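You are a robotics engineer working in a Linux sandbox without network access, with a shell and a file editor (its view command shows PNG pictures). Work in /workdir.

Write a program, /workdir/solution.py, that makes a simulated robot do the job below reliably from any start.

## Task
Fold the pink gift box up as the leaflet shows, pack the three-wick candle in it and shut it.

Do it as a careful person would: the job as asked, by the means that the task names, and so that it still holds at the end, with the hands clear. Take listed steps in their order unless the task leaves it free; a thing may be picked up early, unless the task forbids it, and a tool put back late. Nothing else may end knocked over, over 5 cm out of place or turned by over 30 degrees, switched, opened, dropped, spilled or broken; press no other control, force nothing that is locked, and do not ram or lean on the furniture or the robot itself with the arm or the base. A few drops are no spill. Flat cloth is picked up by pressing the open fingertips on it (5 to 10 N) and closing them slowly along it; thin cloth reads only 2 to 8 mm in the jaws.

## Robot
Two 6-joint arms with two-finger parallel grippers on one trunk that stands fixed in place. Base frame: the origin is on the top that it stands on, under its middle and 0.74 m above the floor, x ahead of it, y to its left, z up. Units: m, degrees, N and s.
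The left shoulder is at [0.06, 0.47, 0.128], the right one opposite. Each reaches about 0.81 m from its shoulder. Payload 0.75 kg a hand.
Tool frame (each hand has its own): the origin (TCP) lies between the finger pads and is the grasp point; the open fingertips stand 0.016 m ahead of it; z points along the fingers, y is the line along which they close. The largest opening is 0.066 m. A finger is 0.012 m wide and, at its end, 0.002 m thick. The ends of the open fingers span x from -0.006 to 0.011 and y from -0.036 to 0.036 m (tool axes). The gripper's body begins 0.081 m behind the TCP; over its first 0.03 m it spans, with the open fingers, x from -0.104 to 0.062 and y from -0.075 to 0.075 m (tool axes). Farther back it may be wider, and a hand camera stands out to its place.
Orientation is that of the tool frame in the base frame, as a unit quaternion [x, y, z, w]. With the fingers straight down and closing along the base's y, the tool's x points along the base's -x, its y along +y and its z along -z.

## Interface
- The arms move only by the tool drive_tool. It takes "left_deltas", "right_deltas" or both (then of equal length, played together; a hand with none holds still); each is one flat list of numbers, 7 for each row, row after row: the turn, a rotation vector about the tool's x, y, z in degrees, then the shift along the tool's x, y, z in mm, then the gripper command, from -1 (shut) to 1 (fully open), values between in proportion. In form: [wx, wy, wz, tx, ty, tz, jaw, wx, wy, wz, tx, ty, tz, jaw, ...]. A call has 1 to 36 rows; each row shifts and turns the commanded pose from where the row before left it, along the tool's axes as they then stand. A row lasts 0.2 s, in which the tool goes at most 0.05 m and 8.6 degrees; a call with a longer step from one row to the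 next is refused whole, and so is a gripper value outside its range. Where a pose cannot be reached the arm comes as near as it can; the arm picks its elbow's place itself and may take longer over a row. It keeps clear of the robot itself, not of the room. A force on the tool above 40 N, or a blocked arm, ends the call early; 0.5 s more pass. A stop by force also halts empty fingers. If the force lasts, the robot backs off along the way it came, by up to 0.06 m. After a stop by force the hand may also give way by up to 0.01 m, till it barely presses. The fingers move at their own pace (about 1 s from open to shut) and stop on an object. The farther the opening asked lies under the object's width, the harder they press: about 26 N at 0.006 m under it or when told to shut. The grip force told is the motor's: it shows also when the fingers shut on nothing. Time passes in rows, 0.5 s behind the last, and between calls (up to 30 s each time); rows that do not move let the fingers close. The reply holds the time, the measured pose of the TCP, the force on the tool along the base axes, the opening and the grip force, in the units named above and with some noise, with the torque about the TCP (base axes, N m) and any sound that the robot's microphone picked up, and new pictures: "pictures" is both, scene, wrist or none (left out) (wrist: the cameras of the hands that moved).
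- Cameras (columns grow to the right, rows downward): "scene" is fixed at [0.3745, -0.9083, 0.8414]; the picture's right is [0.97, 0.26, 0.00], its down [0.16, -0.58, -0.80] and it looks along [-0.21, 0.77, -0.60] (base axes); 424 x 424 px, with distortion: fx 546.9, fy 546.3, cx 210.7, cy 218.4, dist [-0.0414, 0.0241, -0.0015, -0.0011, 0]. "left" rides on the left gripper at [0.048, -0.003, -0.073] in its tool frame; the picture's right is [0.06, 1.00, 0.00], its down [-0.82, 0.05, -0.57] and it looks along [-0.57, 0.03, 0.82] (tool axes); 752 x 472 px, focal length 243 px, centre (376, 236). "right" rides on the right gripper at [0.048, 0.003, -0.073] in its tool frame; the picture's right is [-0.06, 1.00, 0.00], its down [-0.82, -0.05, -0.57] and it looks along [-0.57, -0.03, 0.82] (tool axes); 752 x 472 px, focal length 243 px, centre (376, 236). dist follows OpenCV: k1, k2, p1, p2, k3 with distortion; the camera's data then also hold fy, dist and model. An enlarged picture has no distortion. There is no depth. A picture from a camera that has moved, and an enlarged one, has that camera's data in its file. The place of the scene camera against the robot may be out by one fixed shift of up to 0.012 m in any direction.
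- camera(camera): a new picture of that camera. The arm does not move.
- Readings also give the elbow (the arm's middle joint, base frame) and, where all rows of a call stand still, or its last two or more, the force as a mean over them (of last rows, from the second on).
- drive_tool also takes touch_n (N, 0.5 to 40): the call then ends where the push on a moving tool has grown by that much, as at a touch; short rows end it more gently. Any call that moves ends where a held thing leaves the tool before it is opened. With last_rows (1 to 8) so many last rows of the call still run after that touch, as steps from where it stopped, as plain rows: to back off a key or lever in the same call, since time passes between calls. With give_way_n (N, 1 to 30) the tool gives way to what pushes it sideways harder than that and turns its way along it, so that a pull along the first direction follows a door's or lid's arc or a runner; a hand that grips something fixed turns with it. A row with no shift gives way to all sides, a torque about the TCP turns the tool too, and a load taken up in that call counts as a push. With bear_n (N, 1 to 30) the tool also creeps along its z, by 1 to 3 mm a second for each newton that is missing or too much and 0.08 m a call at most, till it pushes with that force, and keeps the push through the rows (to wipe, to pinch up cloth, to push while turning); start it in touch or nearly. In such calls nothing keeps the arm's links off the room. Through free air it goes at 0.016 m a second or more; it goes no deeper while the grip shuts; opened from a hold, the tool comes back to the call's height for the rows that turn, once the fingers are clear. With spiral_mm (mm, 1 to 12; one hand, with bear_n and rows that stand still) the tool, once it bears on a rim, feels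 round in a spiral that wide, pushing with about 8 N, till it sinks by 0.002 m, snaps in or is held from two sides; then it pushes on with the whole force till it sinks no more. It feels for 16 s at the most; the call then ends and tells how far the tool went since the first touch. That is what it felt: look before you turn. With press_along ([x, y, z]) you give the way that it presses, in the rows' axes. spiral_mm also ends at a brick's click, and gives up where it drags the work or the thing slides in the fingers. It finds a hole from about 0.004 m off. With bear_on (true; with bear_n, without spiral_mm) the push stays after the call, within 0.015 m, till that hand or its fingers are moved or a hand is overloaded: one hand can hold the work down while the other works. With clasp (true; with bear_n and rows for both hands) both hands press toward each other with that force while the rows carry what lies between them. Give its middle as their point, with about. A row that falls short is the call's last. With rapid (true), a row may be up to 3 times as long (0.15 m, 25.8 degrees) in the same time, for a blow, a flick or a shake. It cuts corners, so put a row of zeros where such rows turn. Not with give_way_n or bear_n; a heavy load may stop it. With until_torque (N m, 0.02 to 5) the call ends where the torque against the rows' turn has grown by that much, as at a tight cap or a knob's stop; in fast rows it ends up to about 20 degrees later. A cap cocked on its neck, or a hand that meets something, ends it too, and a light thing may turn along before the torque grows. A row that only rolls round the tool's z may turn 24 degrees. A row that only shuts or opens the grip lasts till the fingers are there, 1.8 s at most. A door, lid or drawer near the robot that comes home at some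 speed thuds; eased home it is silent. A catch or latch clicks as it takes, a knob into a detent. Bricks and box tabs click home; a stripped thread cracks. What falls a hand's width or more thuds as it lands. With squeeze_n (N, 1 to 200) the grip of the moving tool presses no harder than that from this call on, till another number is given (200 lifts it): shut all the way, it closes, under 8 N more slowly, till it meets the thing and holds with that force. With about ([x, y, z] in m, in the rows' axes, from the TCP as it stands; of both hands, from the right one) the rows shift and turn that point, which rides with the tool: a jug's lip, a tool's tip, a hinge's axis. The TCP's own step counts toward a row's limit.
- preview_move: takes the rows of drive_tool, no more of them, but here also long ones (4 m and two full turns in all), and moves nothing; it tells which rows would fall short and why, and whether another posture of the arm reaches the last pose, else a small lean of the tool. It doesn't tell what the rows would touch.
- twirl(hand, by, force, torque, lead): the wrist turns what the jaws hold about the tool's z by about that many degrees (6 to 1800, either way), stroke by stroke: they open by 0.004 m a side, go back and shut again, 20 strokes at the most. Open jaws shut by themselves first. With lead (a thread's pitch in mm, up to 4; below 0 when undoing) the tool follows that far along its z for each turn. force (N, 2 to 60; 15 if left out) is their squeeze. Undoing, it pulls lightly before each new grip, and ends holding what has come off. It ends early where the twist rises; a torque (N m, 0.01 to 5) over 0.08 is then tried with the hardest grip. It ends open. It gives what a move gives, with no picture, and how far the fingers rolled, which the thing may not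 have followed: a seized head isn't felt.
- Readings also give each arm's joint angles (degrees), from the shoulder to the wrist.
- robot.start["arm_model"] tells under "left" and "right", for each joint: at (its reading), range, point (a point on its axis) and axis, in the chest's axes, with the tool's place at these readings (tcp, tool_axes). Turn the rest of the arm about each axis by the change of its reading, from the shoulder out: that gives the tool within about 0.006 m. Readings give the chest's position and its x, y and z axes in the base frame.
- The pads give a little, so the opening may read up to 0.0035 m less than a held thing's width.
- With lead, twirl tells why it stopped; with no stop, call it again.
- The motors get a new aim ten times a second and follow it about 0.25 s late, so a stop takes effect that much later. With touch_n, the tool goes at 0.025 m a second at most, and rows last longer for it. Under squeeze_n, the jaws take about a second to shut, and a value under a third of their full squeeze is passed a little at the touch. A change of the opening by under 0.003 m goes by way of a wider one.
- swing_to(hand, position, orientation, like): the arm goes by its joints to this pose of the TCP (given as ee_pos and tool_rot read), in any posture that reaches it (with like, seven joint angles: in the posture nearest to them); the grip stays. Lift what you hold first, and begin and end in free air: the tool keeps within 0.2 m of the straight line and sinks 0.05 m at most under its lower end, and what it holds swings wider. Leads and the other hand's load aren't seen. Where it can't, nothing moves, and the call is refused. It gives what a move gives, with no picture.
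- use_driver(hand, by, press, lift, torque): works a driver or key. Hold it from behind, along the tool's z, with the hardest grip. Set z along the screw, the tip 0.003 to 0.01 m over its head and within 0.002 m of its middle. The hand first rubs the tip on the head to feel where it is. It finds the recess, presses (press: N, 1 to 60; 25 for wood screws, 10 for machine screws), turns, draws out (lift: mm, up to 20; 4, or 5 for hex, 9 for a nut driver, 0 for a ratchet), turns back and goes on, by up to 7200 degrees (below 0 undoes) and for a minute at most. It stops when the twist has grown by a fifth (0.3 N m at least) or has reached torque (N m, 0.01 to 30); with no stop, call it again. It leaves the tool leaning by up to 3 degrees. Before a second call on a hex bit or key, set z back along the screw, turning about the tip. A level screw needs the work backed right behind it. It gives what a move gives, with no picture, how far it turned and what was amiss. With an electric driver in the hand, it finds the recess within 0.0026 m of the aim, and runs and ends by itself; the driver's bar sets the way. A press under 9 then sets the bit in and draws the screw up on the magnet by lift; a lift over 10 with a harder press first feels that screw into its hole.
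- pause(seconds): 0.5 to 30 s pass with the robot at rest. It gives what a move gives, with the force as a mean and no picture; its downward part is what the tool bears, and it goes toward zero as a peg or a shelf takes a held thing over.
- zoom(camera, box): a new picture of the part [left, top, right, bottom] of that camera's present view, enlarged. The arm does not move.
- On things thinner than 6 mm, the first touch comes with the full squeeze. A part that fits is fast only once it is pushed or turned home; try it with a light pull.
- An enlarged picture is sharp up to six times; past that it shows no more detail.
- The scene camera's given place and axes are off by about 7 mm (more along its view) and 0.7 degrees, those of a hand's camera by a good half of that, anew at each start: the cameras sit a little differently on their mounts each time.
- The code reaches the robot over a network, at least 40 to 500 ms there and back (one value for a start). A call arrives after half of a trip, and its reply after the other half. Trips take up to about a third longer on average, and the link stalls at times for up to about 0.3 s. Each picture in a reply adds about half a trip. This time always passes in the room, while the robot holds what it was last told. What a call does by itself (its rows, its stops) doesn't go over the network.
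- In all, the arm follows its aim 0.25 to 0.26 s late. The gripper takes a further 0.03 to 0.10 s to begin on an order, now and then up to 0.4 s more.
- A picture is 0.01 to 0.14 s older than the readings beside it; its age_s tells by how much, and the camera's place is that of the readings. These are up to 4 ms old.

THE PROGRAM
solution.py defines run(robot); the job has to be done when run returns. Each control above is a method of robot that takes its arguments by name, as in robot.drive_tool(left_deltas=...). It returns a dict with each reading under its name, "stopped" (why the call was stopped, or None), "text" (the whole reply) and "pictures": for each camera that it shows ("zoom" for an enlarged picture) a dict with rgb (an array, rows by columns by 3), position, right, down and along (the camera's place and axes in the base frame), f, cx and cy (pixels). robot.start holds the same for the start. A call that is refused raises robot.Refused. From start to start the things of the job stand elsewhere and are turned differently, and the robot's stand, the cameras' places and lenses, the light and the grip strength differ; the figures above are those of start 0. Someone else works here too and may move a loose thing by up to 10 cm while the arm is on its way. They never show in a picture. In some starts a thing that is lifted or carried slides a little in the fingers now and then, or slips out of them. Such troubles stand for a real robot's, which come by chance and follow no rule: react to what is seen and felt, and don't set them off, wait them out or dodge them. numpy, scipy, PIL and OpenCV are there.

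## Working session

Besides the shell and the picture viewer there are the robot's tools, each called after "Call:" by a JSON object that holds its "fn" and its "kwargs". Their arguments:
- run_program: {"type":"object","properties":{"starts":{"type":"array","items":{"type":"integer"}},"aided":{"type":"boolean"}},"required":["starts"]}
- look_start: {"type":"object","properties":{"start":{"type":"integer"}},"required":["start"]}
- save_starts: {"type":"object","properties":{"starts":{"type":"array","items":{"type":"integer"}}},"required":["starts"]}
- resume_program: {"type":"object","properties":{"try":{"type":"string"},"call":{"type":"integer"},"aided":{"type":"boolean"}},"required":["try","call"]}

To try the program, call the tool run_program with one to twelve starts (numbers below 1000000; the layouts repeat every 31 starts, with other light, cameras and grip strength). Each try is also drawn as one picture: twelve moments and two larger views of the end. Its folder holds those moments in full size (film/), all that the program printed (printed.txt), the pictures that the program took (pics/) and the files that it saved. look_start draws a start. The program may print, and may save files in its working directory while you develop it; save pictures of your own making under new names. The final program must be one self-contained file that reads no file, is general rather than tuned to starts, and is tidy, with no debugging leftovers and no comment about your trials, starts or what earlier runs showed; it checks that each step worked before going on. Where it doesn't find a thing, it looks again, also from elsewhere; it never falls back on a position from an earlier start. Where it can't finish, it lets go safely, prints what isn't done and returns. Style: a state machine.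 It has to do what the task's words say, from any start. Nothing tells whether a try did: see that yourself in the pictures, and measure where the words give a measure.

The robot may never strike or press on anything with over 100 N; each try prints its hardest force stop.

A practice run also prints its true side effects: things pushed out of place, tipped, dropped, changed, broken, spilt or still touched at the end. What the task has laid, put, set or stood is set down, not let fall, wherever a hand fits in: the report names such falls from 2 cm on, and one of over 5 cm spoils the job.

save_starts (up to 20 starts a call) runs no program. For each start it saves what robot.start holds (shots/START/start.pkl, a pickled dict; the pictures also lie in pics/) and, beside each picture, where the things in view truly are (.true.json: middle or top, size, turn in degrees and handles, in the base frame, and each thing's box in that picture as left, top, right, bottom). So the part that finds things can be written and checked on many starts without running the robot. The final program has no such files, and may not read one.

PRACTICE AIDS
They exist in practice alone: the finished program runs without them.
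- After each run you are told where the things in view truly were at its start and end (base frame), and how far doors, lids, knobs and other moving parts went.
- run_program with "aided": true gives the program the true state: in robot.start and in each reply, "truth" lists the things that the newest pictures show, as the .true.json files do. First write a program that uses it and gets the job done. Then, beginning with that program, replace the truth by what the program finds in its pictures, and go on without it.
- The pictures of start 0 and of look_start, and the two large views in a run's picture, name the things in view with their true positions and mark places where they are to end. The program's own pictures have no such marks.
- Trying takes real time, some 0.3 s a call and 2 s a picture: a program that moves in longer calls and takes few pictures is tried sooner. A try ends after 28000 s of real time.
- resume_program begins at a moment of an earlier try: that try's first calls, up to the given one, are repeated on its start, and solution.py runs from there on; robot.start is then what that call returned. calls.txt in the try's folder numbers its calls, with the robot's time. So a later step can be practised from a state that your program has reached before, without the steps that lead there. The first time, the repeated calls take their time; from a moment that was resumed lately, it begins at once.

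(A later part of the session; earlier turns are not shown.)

```bash
cd /workdir/dev; cat mot.py; cat geo.py; cat c29.py
```

```text
import numpy as np, cv2, pickle
from scipy.spatial.transform import Rotation as Rot
from scipy.optimize import least_squares
from scipy.ndimage import map_coordinates
np.set_printoptions(precision=1,suppress=True,linewidth=170)
L,R='left','right'; HANDS=(L,R); SIDE={L:1,R:-1}; OTHER={L:R,R:L}; TAG={L:'L',R:'R'}
rad,deg=np.radians,np.degrees
def sin(a): return np.sin(rad(a))
def cos(a): return np.cos(rad(a))
_log=None
def log(*a):
    global _log
    if _log is None: _log=open('log.txt','w')
    print(*a,file=_log,flush=True)
def unit(v):
    v=np.asarray(v,float); return v/np.linalg.norm(v)
def rv(v): return cv2.Rodrigues(np.asarray(v,float))[0]
def rotvec(M): return Rot.from_matrix(M).as_rotvec()
def Rx(a): return rv([a,0,0])
def Ry(a): return rv([0,a,0])
def Rz(a): return rv([0,0,a])
def pose(M=np.eye(3),p=(0,0,0)):
    T=np.eye(4);T[:3,:3]=M;T[:3,3]=p;return T
def place(x,y,turn): return pose(Rz(rad(turn)),(x,y,0))
def inv(T): return pose(T[:3,:3].T,-T[:3,:3].T@T[:3,3])
def app(T,P): return np.asarray(P,float)@T[:3,:3].T+T[:3,3]
def framex(z,x):
    z=unit(z); x=np.asarray(x,float); x=unit(x-z*(x@z)); return np.column_stack([x,np.cross(z,x),z])
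TOOL=np.array([[0,0,1.],[0,1,0],[-1,0,0]]); TIP=np.array([4.5,0,16])
SH={h:np.array([60,470.*SIDE[h],128]) for h in HANDS}
def fk(h,q,full=False):
    M=Rz(q[0])@Ry(q[1]); e=SH[h]+M@[60,0,300]; M=M@Ry(q[2]-np.pi/2); w=e+M@[300,0,0]
    M=M@Rx(q[3])@Ry(q[4])@Rx(q[5]); T=pose(M@TOOL,w+M@[200,0,0])
    return (T,e,w) if full else T
def canon(h,a):
    s=-SIDE[h]; return rad([s*a[0],a[1],a[3],s*a[4],a[5],s*a[6]])
LO=rad([-175,-104,2,-175,-105,-175]);HI=rad([175,70,178,175,126,175])
def ik(h,T,near=None,bent=0):
    M=T[:3,:3]; w=T[:3,3]-200*M[:,2]-SH[h]; hd=np.arctan2(w[1],w[0]); r=np.hypot(w[0],w[1]); U=np.hypot(60,300); a0=np.arctan2(60,300); d=min(np.hypot(r,w[2]),U+299.9)
    sh=np.arctan2(r,w[2])-np.arccos((U*U+d*d-9e4)/(2*U*d))-a0
    el=np.pi-np.arccos((U*U+9e4-d*d)/(2*U*300))+a0
    M=(Rz(hd)@Ry(sh+el-np.pi/2)).T@M@TOOL.T; out=[]
    for s in(1,-1):
        out.append(np.array([hd,sh,el,np.arctan2(s*M[1,0],-s*M[2,0]),s*np.arccos(np.clip(M[0,0],-1,1)),np.arctan2(s*M[0,1],s*M[0,2])]))
    if bent: return out[bent<0]
    return min(out,key=lambda q:abs(q[3])) if near is None else min(out,key=lambda q:abs(q-near).sum())
BAND=rad([[-.2,-1.7,-.8,-.2,-.2,-.25],[.2,-.15,.3,.2,.3,.2]]); K=np.array([43,265,227,10.4,37,10.4])
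def jac(h,q):
    T=fk(h,q); J=[]
    for d in np.eye(6):
        D=(fk(h,q+1e-5*d)-T)*1e5; W=D[:3,:3]@T[:3,:3].T; J.append([*app(D,TIP),W[2,1],W[0,2],W[1,0]])
    return np.array(J).T/1000
def lean(u,v,cam=180):
    "wrist leans by u degrees to the front and v degrees outward; the hand's camera faces azimuth cam"
    return framex([-np.tan(rad(u)),-np.tan(rad(v)),-1],[cos(cam),sin(cam),0])
def slant(az,tilt,roll=0):
    "wrist leans by tilt toward azimuth az; at roll 0 the jaws are level and the hand's camera faces that way too"
    return Rz(rad(az))@Ry(rad(tilt))@np.diag([1.,-1,-1])@Rz(rad(roll))
MIRROR=np.diag([1.,-1,1])
class Aim:
    def __init__(s,p,M,gap,f=(0,0,0),m=(0,0,0)): s.m=np.array(m,float); s.p=np.array(p,float); s.M=M; s.gap=gap; s.f=np.array(f,float)
    def T(s): return pose(s.M,s.p-s.M@TIP)
    def but(s,**kw): return Aim(**{**vars(s),**kw})
    def by(s,*d): return s.but(p=s.p+d)
    def toward(s,o,t): return Aim(s.p+(o.p-s.p)*t,s.M@rv(rotvec(s.M.T@o.M)*t),s.gap+(o.gap-s.gap)*t,s.f+(o.f-s.f)*t,s.m+(o.m-s.m)*t)
    def mirrored(s,h): return s if h==L else Aim(MIRROR@s.p,MIRROR@s.M@MIRROR,s.gap,MIRROR@s.f,-MIRROR@s.m)
    def into(s,F): return Aim(app(F,s.p),F[:3,:3]@s.M,s.gap,F[:3,:3]@s.f,F[:3,:3]@s.m)
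NAMES={'front wall':'front','back wall':'back','lid':'lid','tuck flap':'tuck'}
for a,b in(('right','L'),('left','R')):
    for c,d in(('front ear','fear'),('back ear','bear'),('lid wing','wing'),('outer wall','outer'),('wall top','top'),('inner wall','inner')): NAMES[a+' '+c]=d+b
class Rig:
    def __init__(s,robot):
        s.robot=robot; s.r=dict(robot.start); s.F=np.eye(4); s.ang={}; s.n=0
        s.dq={h:np.zeros(6) for h in HANDS}; s.sh={h:np.zeros(3) for h in HANDS}
        s.cmd={}; s.aim={}; s.qaim={}; s.lead={}; s.band={h:BAND.copy() for h in HANDS}
    def sync(s,h):
        T=s.true(h); s.cmd[h]=s.read(h); s.qaim[h]=s.q(h); s.lead[h]=np.full(6,.5)
        s.aim[h]=Aim(app(T,TIP),T[:3,:3],s.aim[h].gap if h in s.aim else min(66,s.r[h+'_opening']*1000))
    def read(s,h): return pose(Rot.from_quat(s.r[h+'_tool_rot']).as_matrix(),np.array(s.r[h+'_ee_pos'])*1000)
    def q(s,h): return ik(h,s.read(h),canon(h,s.r[h+'_joint angles']))
    def true(s,h): return pose(p=s.sh[h])@fk(h,s.q(h)+s.dq[h])
    def joints(s,h,a): return ik(h,pose(p=-s.sh[h])@a.T(),s.qaim[h]+s.dq[h])-s.dq[h]
    def call(s,name,**kw):
        r=getattr(s.robot,name)(**kw); s.r={**s.r,'stopped':None,**r}; s.n+=1
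        for t in r.get('truth',[]):
            k=t['name'].replace('pink gift box ','')
            if k in NAMES: s.ang[NAMES[k]]=t['now']
            elif k=='pink gift box': s.box=t
            elif 'candle' in k: s.candle=t
        return r
    def swing(s,h,a,bent=0):
        a=a.mirrored(h).into(s.F); s.qaim[h]=ik(h,a.T(),bent=bent); q=s.joints(h,a); C=fk(h,q); k=-SIDE[h]; d=deg(q)
        s.call('swing_to',hand=h,like=[float(x) for x in(k*d[0],d[1],0,d[2],k*d[3],d[4],k*d[5])],position=list(C[:3,3]/1000),orientation=list(Rot.from_matrix(C[:3,:3]).as_quat()))
        s.cmd[h]=C; s.qaim[h]=q; s.lead[h][:]=.5; s.aim[h]=a.but(gap=s.aim[h].gap); s.snap()
    def play(s,ways,**kw):
        n=max(len(w) for w in ways.values()); ways={h:w+[w[-1]]*(n-len(w)) for h,w in ways.items()}
        pic=kw.pop('pictures',None); free=kw.pop('free',False); run={h:np.zeros(6) for h in ways}
        for i in range(0,n,36):
            args={}
            for h,w in ways.items():
                rows=[]
                for a in w[i:i+36]:
                    q=s.joints(h,a); d=q-s.qaim[h]; s.lead[h]=np.clip(s.lead[h]+d/rad(.12),0,1)
                    if a.f[2]<-4.5: s.lead[h][1:3]=jac(h,q)[2,1:3]<0
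                    run[h]=np.where(d*run[h]<0,0,run[h])+d; s.qaim[h]=q; s.aim[h]=a; lo,hi=s.band[h]
                    C=fk(h,q+lo+(hi-lo)*s.lead[h]+jac(h,q).T@np.r_[a.f,a.m]/K); D=inv(s.cmd[h])@C; s.cmd[h]=C
                    rows+=[*deg(rotvec(D[:3,:3])),*D[:3,3],np.clip(a.gap/33-1,-1,1)]
                args[h+'_deltas']=[float(x) for x in rows]
            if pic and i+36>=n: args['pictures']=pic
            r=s.call('drive_tool',**args,**kw)
            if 'lick' in r['text'] or 'ound' in r['text']: log('SOUND',[l for l in r['text'].split('\n') if 'lick' in l or 'ound' in l])
            if r['stopped']:
                log('STOPPED',r['stopped'][:90])
                for h in ways: s.sync(h)
                s.snap(); return False
        for h in ways if free else ():
            e=np.clip(s.qaim[h]-s.q(h),-rad(.6),rad(.6))
            for j in np.flatnonzero(abs(run[h])>rad(1)): s.band[h][int(run[h][j]>0),j]+=.4*e[j]
        s.snap(); return True
    def move(s,h,*aims,**kw):
        "through free air, easing in at the end"
        w=s.path(h,aims,30,7); A=w[-2] if len(w)>1 else s.aim[h]
        return s.play({h:w[:-1]+[A.toward(w[-1],t) for t in(.6,.9,1)]},free=True,**kw)
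    def touch(s,h,a,deepest=7):
        "goes down from the aim till the fingertip stands; gives how far above the aim that was"
        z=0
        while True:
            s.go(h,a.by(0,0,z).but(f=(0,0,-5)),step=4); now=s.tip(h)[2]-a.p[2]
            if now>z-1.2 or now<-deepest: return now
            z=now
    def path(s,h,aims,step=25,turn=6):
        A=s.aim[h]; out=[]
        for B in aims:
            B=B.mirrored(h).into(s.F)
            n=int(np.ceil(max(1,np.linalg.norm(B.f-A.f)/2,np.linalg.norm(B.p-A.p)/step,abs(B.gap-A.gap)/max(step/2,5),deg(np.linalg.norm(rotvec(A.M.T@B.M)))/turn)))
            out+=[A.toward(B,k/n) for k in range(1,n+1)]; A=B
        return out
    def go(s,h,*aims,step=25,turn=6,**kw): return s.play({h:s.path(h,aims,step,turn)},**kw)
    def work(s,h,*aims,step=8,turn=4,**kw):
        "moves one hand while the other, which holds the card down, takes up its push"
        w=s.path(h,aims,step,turn); o=s.aim[OTHER[h]]; held=[]
        for a in w:
            f=-.8*a.f*[1,1,0]; held.append(o.but(f=[*f[:2],o.f[2]],m=[0,0,np.cross(a.p-o.p,f)[2]]))
        return s.play({h:w,OTHER[h]:held},**kw)
    def ride(s,h,a,F,step=14,turn=4,**kw):
        "slides the box, which the hand holds at the aim a, to the frame F"
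        F0=s.F; A=s.now(h); w=rotvec(F0[:3,:3].T@F[:3,:3]); n=int(max(np.linalg.norm(F[:3,3]-F0[:3,3])/step,deg(abs(w[2]))/turn,len(s.path(h,[a],step,turn))))+1; s.F=F
        return s.play({h:[A.toward(a,t).mirrored(h).into(pose(F0[:3,:3]@rv(w*t),F0[:3,3]+t*(F[:3,3]-F0[:3,3]))) for t in np.linspace(0,1,n+1)[1:]]},**kw)
    def both(s,left,right,step=25,turn=6,**kw): return s.play({L:s.path(L,left,step,turn),R:s.path(R,right,step,turn)},**kw)
    def now(s,h): return s.aim[h].into(inv(s.F)).mirrored(h)
    def tip(s,h): return app(inv(s.F)@s.true(h),TIP)*[1,SIDE[h],1]
    def frame(s):
        b=s.box; s.F=pose(Rz(rad(b['yaw']-90)),[b['centre'][0]*1000,b['centre'][1]*1000,0])
    def show(s,h,tag='',only=None):
        p=s.tip(h); b=s.box; d=app(inv(s.F),np.array(b['centre'])*1000)
        log(f"#{s.n} {tag} {h[0]}",p.round(0).astype(int),'e',p-s.now(h).p,f"g{s.r[h+'_opening']*1000:.0f}",' '.join(f'{k}{v:.0f}' for k,v in s.ang.items() if abs(v)>.9 and(only is None or any(o in k for o in only.split()))),
            f"|{d[0]:.0f},{d[1]:.0f},{d[2]:.0f} y{b['yaw']-90-deg(np.arctan2(s.F[1,0],s.F[0,0])):.0f} t{b['tilt']}")
    def zoomat(g,P,half):
        if not hasattr(g,'scene'): g.scene=g.robot.start['pictures'].get('scene') or g.call('camera',camera='scene')['pictures']['scene']
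        pic=g.scene; d=app(g.F,P)/1000-pic['position']; z=d@pic['along']; u=pic['cx']+pic['f']*(d@pic['right'])/z; v=pic['cy']+pic['f']*(d@pic['down'])/z
        h=min(half/1000*pic['f']/z,211);u=np.clip(u,h,423-h);v=np.clip(v,h,423-h)
        return g.call('zoom',camera='scene',box=[int(u-h),int(v-h),int(u+h),int(v+h)])['pictures']['zoom']
    def expect(s,**ang):
        if 'Fake' in type(s.robot).__name__: s.robot.expect(s,ang)
    def snap(s):
        if 'Fake' in type(s.robot).__name__: return
        d={k:v for k,v in vars(s).items() if k not in('robot','r','scene')}; d['aim']={h:vars(a) for h,a in s.aim.items()}; d['qs']={h:s.q(h) for h in HANDS}
        with open('snaps.pkl','ab') as f: pickle.dump(d,f)
def resume(robot):
    import base64
    g=Rig(robot); d=pickle.loads(base64.b64decode(STATE)); d['aim']={h:Aim(**a) for h,a in d['aim'].items()}; vars(g).update(d)
    if 'Fake' in type(robot).__name__:
        robot.n=g.n; robot.ang=dict(g.ang); robot.q=dict(g.qaim); BOX[:]=g.box['centre']; YAW[0]=g.box['yaw']
    return g
def force(g,h):
    "force that the hand exerts, from the soft joints' give, in the box frame"
    q=g.q(h); c=ik(h,g.cmd[h],q); t=K*(c-q-g.band[h].mean(0)); J=jac(h,q)[:3]; W=np.diag(1/(K*(g.band[h][1]-g.band[h][0])))
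    return (g.F[:3,:3].T@np.linalg.lstsq(W@J.T,W@t,rcond=None)[0])*[1,SIDE[h],1]
# name: parent, a point of the hinge, the way the flat panel points from it, outline of the flat panel
def _panels():
    notch=[(106,11),(101,9.5),(97.5,6),(96,0),(97.5,-6),(101,-9.5),(106,-11)]
    tuck=[(-211.7,73.3),(-236,73.3),(-244,71.5),(-251.5,66.5),(-256,60),(-258,52)]
    P={'base':(None,(0,0),(1,0),[(54,88.3),(-54,88.3),(-54,-88.3),(54,-88.3)]),
       'front':('base',(54,0),(1,0),[(54,-85.3),(106,-85.3),*notch[::-1],(106,85.3),(54,85.3)]),
       'back':('base',(-54,0),(-1,0),[(-54,85.3),(-107,85.3),(-107,-85.3),(-54,-85.3)]),
       'lid':('back',(-107,0),(-1,0),[(-107,77),(-211.7,77),(-211.7,-77),(-107,-77)]),
       'tuck':('lid',(-211.7,0),(-1,0),tuck+[(u,-v) for u,v in tuck[::-1]])}
    ear=[(56.5,85),(103.8,85),(102.3,109),(88.3,134),(60,134),(56.5,130.5)]
    for s,n in((1,'L'),(-1,'R')):
        side={'fear':('front',85,ear),'bear':('back',85,[(-u,v) for u,v in ear[::-1]]),
              'wing':('lid',77,[(-109.5,77),(-110.5,85),(-114,92),(-120,99),(-128,106),(-140,114),(-153,121.3),(-189,121.3),(-204.5,77)]),
              'outer':('base',88.3,[(55,88.3),(55,141.3),(-55,141.3),(-55,88.3)]),
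              'top':('outer'+n,141.3,[(50.5,141.3),(50.5,148.1),(-50.5,148.1),(-50.5,141.3)]),
              'inner':('top'+n,148.1,[(50.5,148.1),(48,198),(-48,198),(-50.5,148.1)])}
        for k,(parent,v0,line) in side.items(): P[k+n]=(parent,(0,v0*s),(0,s),[(u,v*s) for u,v in line[::s]])
    return P
PANELS=_panels(); HINGES=list(PANELS)[1:]
def folded(angles):
    T={'base':np.eye(4)}
    for k in HINGES:
        parent,h,d,_=PANELS[k]; h=np.array([*h,1.5]); R=rv(np.array([d[1],-d[0],0])*rad(angles.get(k,0)))
        T[k]=T[parent]@pose(R,h-R@h)
    return T
CAL29=[([0.0221934,0.01799,-0.0202644,-0.0236154,0.0730581,0.0086813],[7.465,0.997,1.294]),([-0.00007,-0.004422,0.004529,-0.00003,-0.004572,-0.015071],[-1.74,1.378,-1.357])]
HOME=Aim((230,220,150),lean(0,15),66)
def setup(robot):
    g=Rig(robot)
    for h,(a,b) in zip(HANDS,CAL29): g.dq[h]=np.array(a); g.sh[h]=np.array(b); g.sync(h)
    for h in HANDS: g.swing(h,HOME)
    g.call('camera',camera='scene'); g.frame()
    return g
```

```bash
cd /workdir/dev; cat st.py; cat e13.py; cat dry.py; cat rs.py; cat mk.sh lg.sh
```

```text
def finger(p,M,gap,d,f=(0,0,0)):
    "aim at which the fingertip on the side d has its lowest corner at p"
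    s=np.sign(M[:,1]@d); return Aim(np.array(p,float)-M[:,1]*s*gap/2+M[:,0]*5.5*np.clip(M[2,0]*8,-1,1),M,gap,f)
def look(g):
    g.call('camera',camera='scene'); g.frame()
def hold(g,h,u,v,M,gap=66,N=10):
    a=Aim((u,v,3+5.5*abs(M[2,0])),M,gap); g.swing(h,a.by(0,0,110)); g.move(h,a.by(0,0,10)); g.go(h,a,a.but(f=(0,0,-N)),step=6)
def leave(g,h,rise=110,*away):
    a=g.now(h); a=a.but(p=np.r_[g.tip(h)[:2],a.p[2]],f=np.zeros(3),m=np.zeros(3)); g.go(h,a,a.by(0,0,12),step=12); g.go(h,a.by(0,0,rise),*[a.by(0,0,rise).by(*d) for d in away])
def yaw(F): return deg(np.arctan2(F[1,0],F[0,0]))
def drag(g,x,y,turn,N=5):
    F0=g.F; y0=yaw(F0); u=np.clip(125*np.tan(rad(y0+turn)/2),-40,40)
    A={h:Aim((u*SIDE[h],125,3),slant(90,8,-90),0) for h in HANDS}
    for h in HANDS: g.swing(h,A[h].by(0,0,120))
    g.both(*[[A[h].by(0,0,12)] for h in HANDS]); A={h:a.but(f=np.array([0,0,-N])) for h,a in A.items()}; g.both([A[L]],[A[R]],step=6)
    n=int(max(abs(turn-y0)/5,np.hypot(*(F0[:2,3]-(x,y)))/14,1))+1
    Fs=[pose(Rz(rad(y0+(turn-y0)*t)),F0[:3,3]+t*((x,y,0)-F0[:3,3])) for t in np.linspace(0,1,n+1)[1:]]
    g.F=Fs[-1]; g.play({h:[A[h].mirrored(h).into(F) for F in Fs] for h in HANDS})
    for h in HANDS: g.show(h,f"dragged {g.r[h+'_ft_force']}")
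    w=[A[h].but(p=np.r_[g.tip(h)[:2],3],f=np.zeros(3)) for h in HANDS]; g.both(*[[b.by(0,0,14)] for b in w],step=12); g.both(*[[b.by(0,0,120)] for b in w]); look(g); log(g.F[:2,3],yaw(g.F))
def span(A,d,tilt,gap,cam):
    "hand whose inner fingertip is at A and whose outer one lies gap along d, raised by tilt"
    d=np.array([*d,0.]); y=d*cos(tilt)+[0,0,sin(tilt)]; z=d*sin(tilt)-[0,0,cos(tilt)]
    return Aim(np.array(A,float)+y*gap/2,framex(z,[cos(cam),sin(cam),0]),gap)
def tips(g,h,d):
    "heights of the inner and the outer fingertip"
    T=inv(g.F)@g.true(h); y=T[:3,1]*[1,SIDE[h],1]; y=y*np.sign(y[:2]@d)*g.r[h+'_opening']*500
    return g.tip(h)[2]-y[2],g.tip(h)[2]+y[2]
def flip(g,h,E,d,cam,top,F=8,N=11,only=None):
    "pins the card behind a crease with one finger and turns the flap up by its edge with the other"
    A=np.array([*E,3.])-np.array([*d,0.])*59
    a=span(A+[0,0,3.6],d,-5.7,66,cam); g.swing(h,a.by(0,0,70)); g.move(h,a.by(0,0,7)); g.touch(h,a); zb=tips(g,h,d)[1]
    a=span(A+[0,0,zb],d,1,66,cam); g.go(h,a.by(0,0,6),step=6,turn=3); g.touch(h,a); za=tips(g,h,d)[0]
    A[2]=za; f=np.array([0,0,-N]); t0=deg((zb+.2-za)/66); g.show(h,f'level {za:.1f} {zb:.1f}',only)
    def at(t,gap,ask):
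        a=span(A,d,t,gap,cam); return a.but(f=f,m=np.cross(A-a.p,f)/1000,gap=ask)
    for attempt in range(6):
        g.go(h,at(t0,66,66),step=4,turn=1)
        g.play({h:[at(t0,60,40).mirrored(h).into(g.F)]*5},squeeze_n=F,pictures='scene'); gap=g.r[h+'_opening']*1000; g.show(h,'shut',only)
        for t in(top/2,top):
            if gap<50: break
            g.go(h,at(t,gap-1,40),step=3,turn=2.5,pictures='scene'); gap=g.r[h+'_opening']*1000; g.show(h,f"t{t}",only)
        a=g.now(h).but(f=np.zeros(3),m=np.zeros(3)); g.go(h,a,a.by(0,0,4).but(gap=66),a.by(0,0,8).but(gap=66),step=20,squeeze_n=200); a=g.now(h); g.go(h,a.by(*(a.M[:,2]*-50)),step=15); look(g); g.show(h,'free',only)
        if gap>=48: return za-3
        a=span(A,d,t0,66,cam); g.go(h,a.by(0,0,40)); g.move(h,a.by(0,0,7)); g.go(h,a,step=4)
    assert 0
def front(g):
    h=L; v=40; g.swing(R,Aim((-40,230,130),slant(90,10,-90),66)); z=flip(g,h,(106,v),(1,0),90,42); g.expect(front=22)
    def P(a,r,gap,f=0):
        out=np.array([cos(a),0,sin(a)]); return Aim(np.array([54,v,1.5+z])+r*out,framex(-out,(0,1,0)),gap,(0,0,-f))
    g.go(h,P(50,110,66)); hold(g,R,-30,10,slant(150,25,180),N=7); look(g); g.move(h,P(36,68,36)); g.expect(front=48); g.go(h,P(38,46,34),P(44,34,28),P(50,28,22),step=5,pictures='scene'); g.show(h,'in')
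    g.go(h,P(50,28,0),step=10,pictures='scene'); g.show(h,'pinch'); leave(g,R,60,(-20,200,50))
    for a in(90,125,137,146):
        g.expect(front=min(a,140)); g.go(h,*[P(b,28,0,2) for b in np.linspace(g.ang['front'] if a>90 else 50,a,4)[1:]],step=6,turn=4,pictures='scene'); g.show(h,a)
    g.expect(front=77); g.go(h,P(125,28,0),P(100,28,0),P(77,28,0),step=8,turn=6); g.go(h,P(77,28,30),P(77,110,30),step=14); g.go(h,P(77,130,66).by(0,150,0)); look(g); g.show(h,'free')
def on_ear(wall,ear,r,s,gap,z=0,skew=30,f=(0,0,0)):
    "fingers astride the back ear, their tips r from the wall's crease and s from the ear's"
    out=np.array([-cos(wall),0,sin(wall)]); e=np.array([sin(wall)*sin(ear),cos(ear),cos(wall)*sin(ear)])
    return Aim(np.array([-54,85,1.5+z])+r*out+s*e,framex(-e*cos(skew)-out*sin(skew),-out),gap,f)
def back(g):
    h=R; z=flip(g,h,(-74,134),(0,1),180,42); g.expect(bearR=25)
    E=lambda b,s,gap:on_ear(0,b,28,s,gap,z,20)
    g.swing(h,E(38,64,34).by(0,20,50),-1)
    hold(g,L,0,-10,slant(90,15,-90),N=7); look(g); g.move(h,E(38,64,34)); g.expect(bearR=52); g.go(h,E(40,44,32),E(48,28,28),E(55,14,20),step=5,pictures='scene'); g.show(h,'in')
    g.go(h,E(55,14,0),step=10,pictures='scene'); g.show(h,'pinch'); leave(g,L,70,(110,200,40))
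    g.ride(h,E(55,14,0),place(245,-20,48),pictures='scene'); g.show(h,'slid')
    B=lambda t:np.interp(t,(0,30,95,137),(55,47,0,-25))
    P=lambda t,gap=0,f=2:on_ear(t,B(t),28,14,gap,z,np.interp(t,(0,137),(20,40)),f=(0,0,-f*(t>10)))
    for tt in((15,30),(45,60),(75,90),(105,120,130)):
        g.expect(back=min(137,tt[-1]),bearR=B(tt[-1])); g.go(h,*[P(t) for t in tt],step=6,turn=4,pictures='scene'); g.show(h,tt)
    g.ride(h,P(130,f=0),place(220,10,0),pictures='scene'); g.show(h,'slid')
    g.go(h,P(145),step=6,turn=3,pictures='scene'); g.show(h,145)
    g.expect(back=80,bearR=9); g.go(h,P(120),P(100),P(80),step=8,turn=5); a=P(80,30,0); g.go(h,a,a.by(*a.M[:,2]*-40),a.by(*a.M[:,2]*-45).by(0,0,40),step=12); look(g); g.show(h,'free')
def ear(g,h,k):
    name='fb'[k<0]+'ear'+TAG[h]; w=g.ang['front' if k>0 else 'back']; up=np.array([k*cos(w),0,sin(w)]); n=np.array([-k*sin(w),0,cos(w)]); y=np.array([0,1.,0])
    def P(b,f=0,s=34,c=5):
        m=y*sin(b)-n*cos(b); az=np.interp(b,(0,150),(80,112) if k>0 else (96,65))
        return Aim(np.array([54*k,85,1.5])+20*up+s*(y*cos(b)+n*sin(b))+c*m,slant(az,np.interp(b,(30,150),(36,28)),180),0,-f*m*[1,1,0])
    g.go(h,P(0,s=85,c=16).by(0,0,45)); g.move(h,P(0,s=38,c=16))
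    for bb in((0,30,60,90),(115,135,150)):
        g.expect(**{name:bb[-1]}); g.work(h,*[P(b,.7) for b in bb],step=9,pictures='scene'); g.show(h,f'{bb} {force(g,h)}','ear')
    g.expect(**{name:85}); g.work(h,P(120),P(90),P(80,c=22),step=14); g.go(h,P(80,c=60).by(0,0,50),pictures='scene'); g.show(h,'free','ear')
def ears(g,h):
    g.swing(h,Aim((40,190,90),slant(85,36,180),0)); hold(g,OTHER[h],5,10,slant(90,20,-90),N=8); look(g)
    ear(g,h,1); ear(g,h,-1); leave(g,OTHER[h],80,(20,150,30))
def side(g,h):
    t=TAG[h]; only='outer top inner'; z=flip(g,h,(8,198),(0,1),180,42,only=only); g.expect(**{'top'+t:8,'inner'+t:16})
    def P(o,c,r=36,gap=None,f=0):
        a=o+c; v=88.3+53*cos(o)+6.8*cos(o+c/2)+r*cos(a)+2*sin(a); w=z+1.5+53*sin(o)+6.8*sin(o+c/2)+r*sin(a)-2*cos(a)
        gap=np.interp(a,(75,165),(0,60)) if gap is None else gap
        return finger((8,v,w),slant(90,np.interp(a,(60,120,180),(40,25,0)),-90),gap,(0,-1,0),(0,-f*sin(a),f*cos(a)))
    g.swing(h,P(0,4,70).by(0,0,80)); hold(g,OTHER[h],5,25,slant(90,25,-90),N=8); look(g)
    g.move(h,P(0,4,66)); g.go(h,P(0,5,42),step=6,pictures='scene'); g.show(h,'under',only)
    for oc in(((12,25),(30,35)),((50,48),(70,60)),((85,75),),((90,95),),((90,115),)):
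        o,c=oc[-1]; g.expect(**{'outer'+t:o,'top'+t:c/2,'inner'+t:c/2}); g.work(h,*[P(o,c,f=.8) for o,c in oc],step=6,pictures='scene'); g.show(h,oc,only)
    g.zoomat((0,88*SIDE[h],40),110)
    for c,gap in((135,48),(155,32),(170,20),(180,0)):
        g.expect(**{'top'+t:c/2,'inner'+t:c/2}); a=P(90,c,gap=max(gap,12)); g.go(h,a.but(gap=gap),step=5,pictures='scene'); g.show(h,c,only)
    g.zoomat((0,88*SIDE[h],40),110)
    a=g.now(h).but(gap=40); g.go(h,a,a.by(0,0,90),step=14,pictures='scene'); g.show(h,'free',only); leave(g,OTHER[h],80,(20,150,30))
def run(robot):
    g=resume(robot); look(g); g.expect(**g.ang)
    ears(g,L); ears(g,R); g.swing(R,Aim((40,220,130),slant(90,20,-90),66)); side(g,L)
"""dry run of solution.py: python3 dry.py [call numbers to draw]"""
import sys,os,itertools
os.chdir('/tmp'); exec(open('/workdir/solution.py').read())
from scipy.spatial import ConvexHull
def bx(x,y,z): return np.array(list(itertools.product(x,y,z)),float)
def pieces(g):
    P={'rail':bx((-17,20),(-75,75),(-73,-100)),'cam':bx((20,62),(-12,12),(-71,-92)),'motor':bx((-38,28),(-30,30),(-100,-132)),
       'd405':np.array([(x,y,z) for y in(-25,25) for x,z in((-102,-95),(-113,-118),(-72,-138),(-38,-132),(-38,-114),(-58,-114))],float),'wrist':bx((-40,20),(-32,32),(-132,-220))}
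    for s in(1,-1): P['f+' if s>0 else 'f-']=np.vstack([bx(x,(s*(g/2+a),s*(g/2+b)),(z,)) for x,a,b,z in(((-1,10),0,1.5,16),((-19,20),5,24,-36),((-25,28),7,26,-52),((-18,20),7,26,-73))])
    return P
_c={}
def model(g):
    g=round(g)
    if g not in _c:
        o={}
        for k,V in pieces(g).items():
            H=ConvexHull(V); E={tuple(sorted((t[i],t[i-1]))) for t in H.simplices for i in range(3)}
            S=np.vstack([np.linspace(V[a],V[b],int(np.linalg.norm(V[a]-V[b])/8)+2) for a,b in E]); o[k]=(V,H.equations,S,H.simplices)
        _c[g]=o
    return _c[g]
def fill(line):
    c=np.array(line,'f4'); lo=c.min(0); hi=c.max(0); G=[p for p in itertools.product(np.arange(lo[0],hi[0],5),np.arange(lo[1],hi[1],5)) if cv2.pointPolygonTest(c,(float(p[0]),float(p[1])),False)>0]
    E=np.vstack([np.linspace(a,b,int(np.linalg.norm(a-b)/3)+2) for a,b in zip(c,np.roll(c,1,0))]); Q=np.vstack([E]+([G] if G else [])); return np.c_[Q,np.full(len(Q),1.5)]
PTS={k:fill(v[3]) for k,v in PANELS.items()}
def dist(eq,P): return (P@eq[:,:3].T+eq[:,3]).max(1).min()
def draw(st,F,ang,views=((0,20),(90,10),(0,90)),c=(0,0,70),sc=.95,n=480):
    tris=[]
    for k,T in folded(ang).items(): tris.append((app(T,np.c_[PANELS[k][3],np.full(len(PANELS[k][3]),1.5)]),(230,150,170)))
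    for h,(T,g) in st.items():
        for k,(V,eq,S,sx) in model(g).items():
            W=app(inv(F)@T,V); tris+=[(W[t],(90,140,220) if h==L else (110,200,110)) for t in sx]
    out=[]
    for az,el in views:
        d=np.array([cos(az)*cos(el),sin(az)*cos(el),sin(el)]); r=np.array([-sin(az),cos(az),0]); up=np.cross(d,r); im=np.full((n,n,3),255,'u1'); zb=np.full((n,n),-1e9); Y,X=np.mgrid[:n,:n]
        for W,col in tris:
            Q=np.c_[(W-c)@r*sc+n/2,n/2-(W-c)@up*sc,W@d]; m=np.zeros((n,n),'u1'); cv2.fillPoly(m,[Q[:,:2].round().astype('i4')],1); m=m>0
            if not m.any(): continue
            a=np.linalg.lstsq(np.c_[Q[:,:2],np.ones(len(Q))],Q[:,2],rcond=None)[0]; z=np.clip(a[0]*X[m]+a[1]*Y[m]+a[2],Q[:,2].min(),Q[:,2].max()); N=np.linalg.svd(W-W.mean(0))[2][2]
            ok=z>zb[m]; ys,xs=Y[m][ok],X[m][ok]; zb[ys,xs]=z[ok]; im[ys,xs]=np.array(col)*(.5+.5*abs(N@unit(d+up*.7+r*.4)))
        out.append(im)
    return np.hstack(out)
class Fake:
    class Refused(Exception): pass
    def __init__(s):
        s.start=pickle.load(open('/workdir/shots/29/start.pkl','rb')); s.ang={}; s.n=0; s.ims=[]; s.g=None; s.t=0
        s.q={h:canon(h,s.start[h+'_joint angles']) for h in HANDS}; s.gap={h:66 for h in HANDS}
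    def expect(s,g,ang): s.ang.update(ang)
    def reply(s):
        s.n+=1; r={'text':'','stopped':None,'t':s.t,'pictures':{'scene':s.start['pictures']['scene'],'zoom':None},'truth':[{'name':'pink gift box','centre':BOX,'yaw':YAW[0],'tilt':0},{'name':'three-wick candle','centre':[.108,.269,.017],'yaw':28}]}
        for h in HANDS:
            q=s.q[h]; T=fk(h,q); a=deg(q); k=-SIDE[h]
            r.update({h+'_ee_pos':T[:3,3]/1000,h+'_tool_rot':Rot.from_matrix(T[:3,:3]).as_quat(),h+'_joint angles':[k*a[0],a[1],0,a[2],k*a[3],a[4],k*a[5]],h+'_opening':(s.gap[h] if s.gap[h]!=40 else 59)/1000})
        return r
    def swing_to(s,hand,like,**k): s.q[hand]=canon(hand,like); s.t+=2.5; print('  swing',hand,deg(s.q[hand]).round()) if (s.q[hand]<LO).any() or (s.q[hand]>HI).any() or 'q' in sys.argv else 0; return s.reply()
    def camera(s,**k): return s.reply()
    zoom=pause=camera
    def drive_tool(s,**k):
        for h in HANDS:
            D=np.reshape(k.get(h+'_deltas',[]),(-1,7))
            if len(D) and(np.linalg.norm(D[:,:3],axis=1).max()>8.6 or np.linalg.norm(D[:,3:6],axis=1).max()>50): print('ROW TOO LONG',s.n+1,np.linalg.norm(D[:,:3],axis=1).max(),np.linalg.norm(D[:,3:6],axis=1).max())
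        s.t+=.2*max(len(k.get(h+'_deltas',[]))/7 for h in HANDS)+.9
        return s.reply()
BOX=[.222,-.014,.002];YAW=[90]
fake=Fake(); _play=Rig.play
def play(g,ways,**kw):
    n=max(len(w) for w in ways.values()); bad={}; qa=dict(g.qaim); n0=fake.n
    def note(k,v,lim):
        if v<lim: bad[k]=min(v,bad.get(k,1e9))
    for i in range(n):
        A={h:ways[h][min(i,len(ways[h])-1)] if h in ways else g.aim[h] for h in HANDS}; T={h:A[h].T() for h in HANDS}; Mo={h:model(A[h].gap) for h in HANDS}
        for h in ways:
            q=ik(h,T[h],qa[h]); note(h[0]+':jump',-deg(abs(q-qa[h]).max()),-14); qa[h]=q
            for j in range(6): note(f'{h[0]}:lim{j}',deg(min(q[j]-LO[j],HI[j]-q[j])),8)
            note(h[0]+':elbow',-deg(q[2]),-152); note(h[0]+':straight',deg(q[2]),40); note(h[0]+':sing',abs(deg(q[4])),12)
            for k,(V,eq,S,_) in Mo[h].items():
                if k[0]!='f': note(f'{h[0]}:{k}/table',app(T[h],V)[:,2].min(),12)
            for k,(V,eq,S,_) in Mo[h].items():
                W=app(T[h],S); note(f'{h[0]}:{k}/mast',(np.hypot(W[:,0],W[:,1])-np.where(W[:,2]<90,55,30)).min(),20)
        D=inv(T[L])@T[R]
        if np.linalg.norm(D[:3,3])<330:
            for a,(_,eq,_,_) in Mo[L].items():
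                for b,(_,_,S,_) in Mo[R].items(): note(f'L{a}/R{b}',dist(eq,app(D,S)),15)
        if i==n-1:
            B=folded(fake.ang)
            for h in HANDS:
                for p,Q in PTS.items():
                    Q=app(inv(T[h])@g.F@B[p],Q)
                    for k,(V,eq,S,_) in Mo[h].items():
                        if k[0]=='f': note(f'{h[0]}:shank/{p}',dist(eq,np.vstack([Q[Q[:,2]<4],[999,0,0]]))-1.5,1)
                        else: note(f'{h[0]}:{k}/{p}',dist(eq,Q)-1.5,8)
    r=_play(g,ways,**kw); BOX[:2]=g.F[:2,3]/1000; YAW[0]=90+deg(np.arctan2(g.F[1,0],g.F[0,0]))
    for h in ways: fake.q[h]=g.qaim[h]; fake.gap[h]=g.aim[h].gap
    g.r.update(fake.reply()); fake.n-=1
    if bad: print(f'#{fake.n} line {sys._getframe(2).f_lineno} {sys._getframe(2).f_code.co_name}',' '.join(f'{k}={v:.0f}' for k,v in bad.items()))
    if any(n0<int(a)<=fake.n for a in sys.argv[1:] if a.isdigit()): fake.ims.append(draw({h:(T[h],A[h].gap) for h in HANDS},g.F,fake.ang))
    return r
Rig.play=play
if __name__=='__main__':
    run(fake); print('calls',fake.n,'time',round(fake.t))
    if fake.ims: cv2.imwrite('/workdir/pics/m1.png',np.vstack(fake.ims)[...,::-1])
"rs.py try call files... : build solution.py with the rig's state of that call"
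import sys,pickle,base64,glob,subprocess
d=glob.glob(f'/workdir/runs/{sys.argv[1]}*')[0]; f=open(d+'/snaps.pkl','rb'); S={}
while True:
    try: x=pickle.load(f); S[x['n']]=x
    except EOFError: break
n=int(sys.argv[2]); k=max(i for i in S if i<=n); x=S[k]; x['n']=n
open('/workdir/dev/state.py','w').write(f"STATE={base64.b64encode(pickle.dumps(x))!r}\n")
subprocess.run(['/workdir/dev/mk.sh',*sys.argv[3:],'state.py']); print(d.split('/')[-1],n,'from snap',k)
#!/bin/bash
cd /workdir/dev; cat "$@" > ../solution.py; python3 -m py_compile ../solution.py
#!/bin/bash
cd /workdir; d=$(ls -d runs/* | tail -1); cat $d/log.txt | sed 's/  */ /g; s/\[ /[/g'; tail -5 $d/printed.txt
```

```bash
cd /workdir; ls pics | head -50; ls runs/042_start29 runs/042_start29/film; ls runs/042_start29/pics | tail; cat shots/29/pics/000_scene.true.json | head -80; cat dev/qc.py; cat dev/srch.py
```

```text
m1.png
m2.png
runs/042_start29:
calls.txt
film
film.png
log.txt
pics
printed.txt
snaps.pkl
solution.py

runs/042_start29/film:
00_17s.png
01_29s.png
02_40s.png
03_55s.png
04_74s.png
05_90s.png
06_106s.png
07_121s.png
08_139s.png
09_163s.png
10_175s.png
11_190s.png
091_scene.json
091_scene.png
092_scene.json
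092_scene.png
093_scene.json
093_scene.png
094_scene.json
094_scene.png
097_scene.json
097_scene.png
{"time_s": 0.0, "things": [{"name": "pink gift box", "centre": [0.222, -0.014, 0.002], "size": [0.176, 0.108, 0.003], "yaw": 89.0, "tilt": 0, "foot_top_z": [0.0, 0.003], "box": [173, 218, 227, 258]}, {"name": "three-wick candle", "centre": [0.108, 0.269, 0.017], "size": [0.125, 0.052, 0.034], "yaw": 28.0, "tilt": 0, "foot_top_z": [0.0, 0.034], "box": [257, 261, 297, 300]}, {"name": "pink gift box inside", "top": [0.218, -0.014, 0.003], "size": [0.132, 0.081], "yaw": 89.0}, {"name": "pink gift box left front ear", "centre": [0.3, -0.123, 0.002], "handles": [[0.296, -0.141, 0.002]], "moves": "turns", "axis": [-1.0, 0.01, 0.0], "pivot": [0.302, -0.099, 0.002], "now": -0.0, "shut_open": [90.0, 0.0], "box": [156, 218, 172, 229]}, {"name": "pink gift box front wall", "centre": [0.302, -0.014, 0.002], "moves": "turns", "axis": [-0.01, -1.0, 0.0], "pivot": [0.276, -0.014, 0.002], "now": 0.0, "shut_open": [90.0, 0.0], "box": [158, 226, 193, 263]}, {"name": "pink gift box left outer wall", "centre": [0.22, -0.129, 0.002], "moves": "turns", "axis": [-1.0, 0.01, 0.0], "pivot": [0.221, -0.102, 0.002], "now": -0.0, "shut_open": [90.0, 0.0], "box": [168, 209, 205, 225]}, {"name": "pink gift box left wall top", "centre": [0.22, -0.158, 0.002], "moves": "turns", "axis": [-1.0, 0.01, 0.0], "pivot": [0.22, -0.155, 0.002], "now": 0.0, "shut_open": [90.0, 0.0], "box": [168, 208, 198, 216]}, {"name": "pink gift box right front ear", "centre": [0.302, 0.094, 0.002], "handles": [[0.298, 0.113, 0.002]], "moves": "turns", "axis": [1.0, -0.01, 0.0], "pivot": [0.304, 0.071, 0.002], "now": -0.0, "shut_open": [90.0, 0.0], "box": [176, 258, 198, 272]}, {"name": "pink gift box left inner wall", "centre":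 [0.22, -0.188, 0.002], "handles": [[0.22, -0.206, 0.002]], "moves": "turns", "axis": [-1.0, 0.01, 0.0], "pivot": [0.22, -0.162, 0.002], "now": 0.0, "shut_open": [90.0, 0.0], "box": [164, 201, 197, 215]}, {"name": "pink gift box left back ear", "centre": [0.141, -0.121, 0.002], "handles": [[0.145, -0.14, 0.002]], "moves": "turns", "axis": [-1.0, 0.01, 0.0], "pivot": [0.139, -0.098, 0.002], "now": 0.0, "shut_open": [90.0, 0.0], "box": [201, 208, 220, 218]}, {"name": "pink gift box right outer wall", "centre": [0.223, 0.101, 0.002], "moves": "turns", "axis": [1.0, -0.01, 0.0], "pivot": [0.222, 0.075, 0.002], "now": -0.0, "shut_open": [90.0, 0.0], "box": [194, 249, 236, 270]}, {"name": "pink gift box back wall", "centre": [0.141, -0.013, 0.002], "moves": "turns", "axis": [0.01, 1.0, 0.0], "pivot": [0.168, -0.013, 0.002], "now": -0.0, "shut_open": [90.0, 0.0], "box": [206, 215, 243, 249]}, {"name": "pink gift box right inner wall", "centre": [0.223, 0.161, 0.002], "handles": [[0.223, 0.179, 0.002]], "moves": "turns", "axis": [1.0, -0.01, 0.0], "pivot": [0.223, 0.135, 0.002], "now": 0.0, "shut_open": [90.0, 0.0], "box": [202, 262, 242, 282]}, {"name": "pink gift box right wall top", "centre": [0.223, 0.131, 0.002], "moves": "turns", "axis": [1.0, -0.01, 0.0], "pivot": [0.223, 0.128, 0.002], "now": 0.0, "shut_open": [90.0, 0.0], "box": [201, 260, 235, 271]}, {"name": "pink gift box right back ear", "centre": [0.143, 0.096, 0.002], "handles": [[0.148, 0.114, 0.002]], "moves": "turns", "axis": [1.0, -0.01, 0.0], "pivot": [0.141, 0.072, 0.002], "now": 0.0, "shut_open": [90.0, 0.0], "box": [228, 244, 246, 258]}, {"name": "pink gift box left lid wing", "centre": [0.06, -0.108, 0.002], "handles": [[0.048, -0.125, 0.002]], "moves": "turns", "axis": [-1.0, 0.01, 0.0], "pivot": [0.063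, -0.089, 0.002], "now": 0.0, "shut_open": [90.0, 0.0], "box": [222, 203, 248, 216]}]}HALF=[(96,0),(97.5,6),(101,9.5),(106,11),(106,85.3),(103.8,85.3),(102.3,109),(88.3,134),(60,134),(56.5,130.5),None,(55,135),(55,141.3),(50.5,141.3),(50.5,148),(48,198),(38,198),None,(18,198),(-18,198),None,(-38,198),(-48,198),(-50.5,148),(-50.5,141.3),(-55,141.3),(-55,135),None,(-56.5,130.5),(-60,134),(-88.3,134),(-102.3,109),(-104,85.5),None,(-109.5,77),(-110.5,85),(-114,92),(-120,99),(-128,106),(-140,114),(-153,121.3),(-189,121.3),(-204.5,77.5),(-211.7,77.5),(-211.7,73.3),(-236,73.3),(-244,71.5),(-251.5,66.5),(-256,60),(-258,52),(-258,0)]
def outline(step=4):
    P=[];N=[];I=[]
    for s in(1,-1):
        for k,(a,b) in enumerate(zip(HALF[:-1],HALF[1:])):
            if a is None or b is None: continue
            a=np.array(a,float)*[1,s];b=np.array(b,float)*[1,s];L=np.linalg.norm(b-a);n=max(1,int(L/step));t=(b-a)/L
            for i in range(n):
                P.append([*(a+(b-a)*(i+.5)/n),3]);N.append([t[1]*s,-t[0]*s,0]);I.append(k)
    return np.array(P),np.array(N),np.array(I)
OP,ON,OI=outline()
def pinkness(rgb):
    f=cv2.GaussianBlur(rgb.astype(np.float32),(0,0),.7)+4
    a=np.log(f[...,0]/f[...,1]);b=np.log(f[...,2]/f[...,1])
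    return np.clip((a-.1)/.2,0,1)*np.clip((b+.35)/.25,0,1)*np.clip((f[...,0]-40)/30,0,1)
def camR(pic):
    M=np.column_stack([pic['right'],pic['down'],pic['along']]);u,_,v=np.linalg.svd(M);return u@v
def pr(pic,C,Rc,P):
    d=(P-C)@Rc; return np.column_stack([pic['cx']+pic['f']*d[:,0]/d[:,2],pic['cy']+pic['f']*d[:,1]/d[:,2]])-.5,d[:,2]
def fitflat(pic,c,B):
    pk=pinkness(pic['rgb']); C0=B.T@(pic['position']-c)*1000; R0=B.T@camR(pic); x=np.zeros(6)
    pose=lambda x:(C0+x[:3],rv(x[3:]/200)@R0)
    for rng in (30,20,12,8,5,4,3):
        uv,z=pr(pic,*pose(x),OP); n=pr(pic,*pose(x),OP+ON*.5)[0]-uv
        t=pr(pic,*pose(x),OP+np.cross(ON,[0,0,.5]))[0]-uv; m=t[:,::-1]*[1,-1]; m/=np.linalg.norm(m,axis=1)[:,None]; m*=np.sign((m*n).sum(1))[:,None]
        s=np.arange(-rng-2,rng+2.1,.5); Q=uv[:,None]+m[:,None]*s[:,None]
        pf=map_coordinates(pk,[Q[...,1],Q[...,0]],order=1,cval=np.nan)
        gr=np.nan_to_num(pf[:,:-4]-pf[:,4:]); k=gr.argmax(1); 
        w=np.clip(gr-.3*gr.max(1)[:,None],0,None)*(abs(np.arange(gr.shape[1])-k[:,None])<5); off=(w*s[2:-2]).sum(1)/(w.sum(1)+1e-9)
        far=uv+m*(off[:,None]+6); lum=map_coordinates(pic['rgb'][...,0].astype(float),[far[:,1],far[:,0]],order=1)
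        ok=(gr.max(1)>.3)&(z>20)&(lum>70); tg=uv+m*off[:,None]
        f=lambda x:np.r_[((pr(pic,*pose(x),OP[ok])[0]-tg[ok])*m[ok]).sum(1),x/30]
        r=least_squares(f,x,loss='cauchy',f_scale=rng/4); x=r.x
    return x,pose(x),ok,r.fun[:-6]

def quickcal(g,F):
    out={}
    for h in HANDS:
        sg=SIDE[h]; D=[]
        g.swing(h,pose(grip(-90*sg,70),[230,230*sg,170]))
    for h in HANDS:
        sg=SIDE[h]; D=[]
        for k,(az,el,ro,p) in enumerate([(0,80,0,(0,130,120)),(25,60,30,(20,120,100)),(-25,60,-20,(-20,100,90)),(0,50,0,(0,70,80)),(0,90,-25,(10,140,110))]):
            g.go(h,F@pose(grip((-90+az)*sg,el,ro*sg),np.array(p)*[1,sg,1])); g.go(h,pictures='wrist'); pic=g.r['pictures'][h]
            x,(C,Rc),ok,r=fitflat(pic,F[:3,3]/1000,F[:3,:3]); log(h,ok.sum(),np.median(abs(r)),x)
            if ok.sum()>80 and np.median(abs(r))<.6: D.append((F@pose(Rc,C),inv(g.read(h))@pose(camR(pic),pic['position']*1000),g.q(h)))
            pickle.dump((pic,g.read(h)),open(f'fing_{h}.pkl','wb'))
        def res(x):
            o=[]
            for Tw,M,q in D:
                T=pose(p=x[12:15])@fk(h,q+rad(x[:6]))@pose(rv(rad(x[9:12])),x[6:9])@M
                o+=[*(T[:3,3]-Tw[:3,3]),*(3*deg(rotvec(T[:3,:3]@Tw[:3,:3].T)))]
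            return np.r_[o,x[:6]/3,x[6:9]/2,x[9:12]/.4,x[12:15]/3]
        r=least_squares(res,np.zeros(15)); log(h,r.x,r.fun[:-15].reshape(-1,6).std(0))
        g.go(h,pose(grip(-90*sg,70),[230,230*sg,170]))
        g.dq[h]=rad(r.x[:6]); g.sh[h]=r.x[12:15]
import sys; sys.argv=sys.argv[:1]; __name__='x'
exec(open('/workdir/dev/dry.py').read())
def clear(h,F,a,ang,other=None,skip=(),deep=4):
    "dict of margins (mm or deg) of an aim given in the box frame for the left hand"
    T=a.mirrored(h).into(F).T(); q=ik(h,T); d=deg(q); o={}
    o['lim']=deg(np.minimum(q-LO,HI-q)).min()-8; o['elb']=152-d[2]; o['str']=d[2]-40; o['sing']=abs(d[4])-14; o['q4']=100-abs(d[3])
    Mo=model(a.gap); B=folded(ang); P={p:app(inv(T)@F@B[p],Q) for p,Q in PTS.items() if p not in skip}
    for k,(V,eq,S,_) in Mo.items():
        W=app(T,S); o[k+'/mast']=(np.hypot(W[:,0],W[:,1])-np.where(W[:,2]<90,55,30)).min()-20
        if k[0]!='f': o[k+'/table']=app(T,V)[:,2].min()-12
        for p,Q in P.items():
            if k[0]=='f': o['shank/'+p]=min(o.get('shank/'+p,99),3*(dist(eq,np.vstack([Q[Q[:,2]<deep],[999,0,0]]))-1.5))
            else: o[k+'/'+p]=dist(eq,Q)-6
    if other is not None:
        D=inv(T)@other.mirrored(OTHER[h]).into(F).T()
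        for k,(_,eq,_,_) in Mo.items():
            for b,(_,_,S,_) in model(other.gap).items(): o[k+'/o'+b]=dist(eq,app(D,S))-10
    return o,d
def search(h,F,cases,azs,tilts,rolls,other=None,top=5,**kw):
    out=[]
    for az,t,r in itertools.product(azs,tilts,rolls):
        w={}
        for mk,ang in cases:
            o,d=clear(h,F,mk(slant(az,t,r)),ang,other,**kw)
            for k,v in o.items(): w[k]=min(v,w.get(k,1e9))
        s=sorted(w.items(),key=lambda x:x[1])[:3]; out.append((s[0][1]+.2*min(s[1][1],5)+.1*min(s[2][1],5),az,t,r,s,d))
    out.sort(key=lambda x:-x[0])
    for sc,az,t,r,s,d in out[:top]: print((az,t,r),' '.join(f'{k}={v:.0f}' for k,v in s),d.round().astype(int))
def station(x,y,yaw): return pose(Rz(rad(yaw)),(x,y,0))
```

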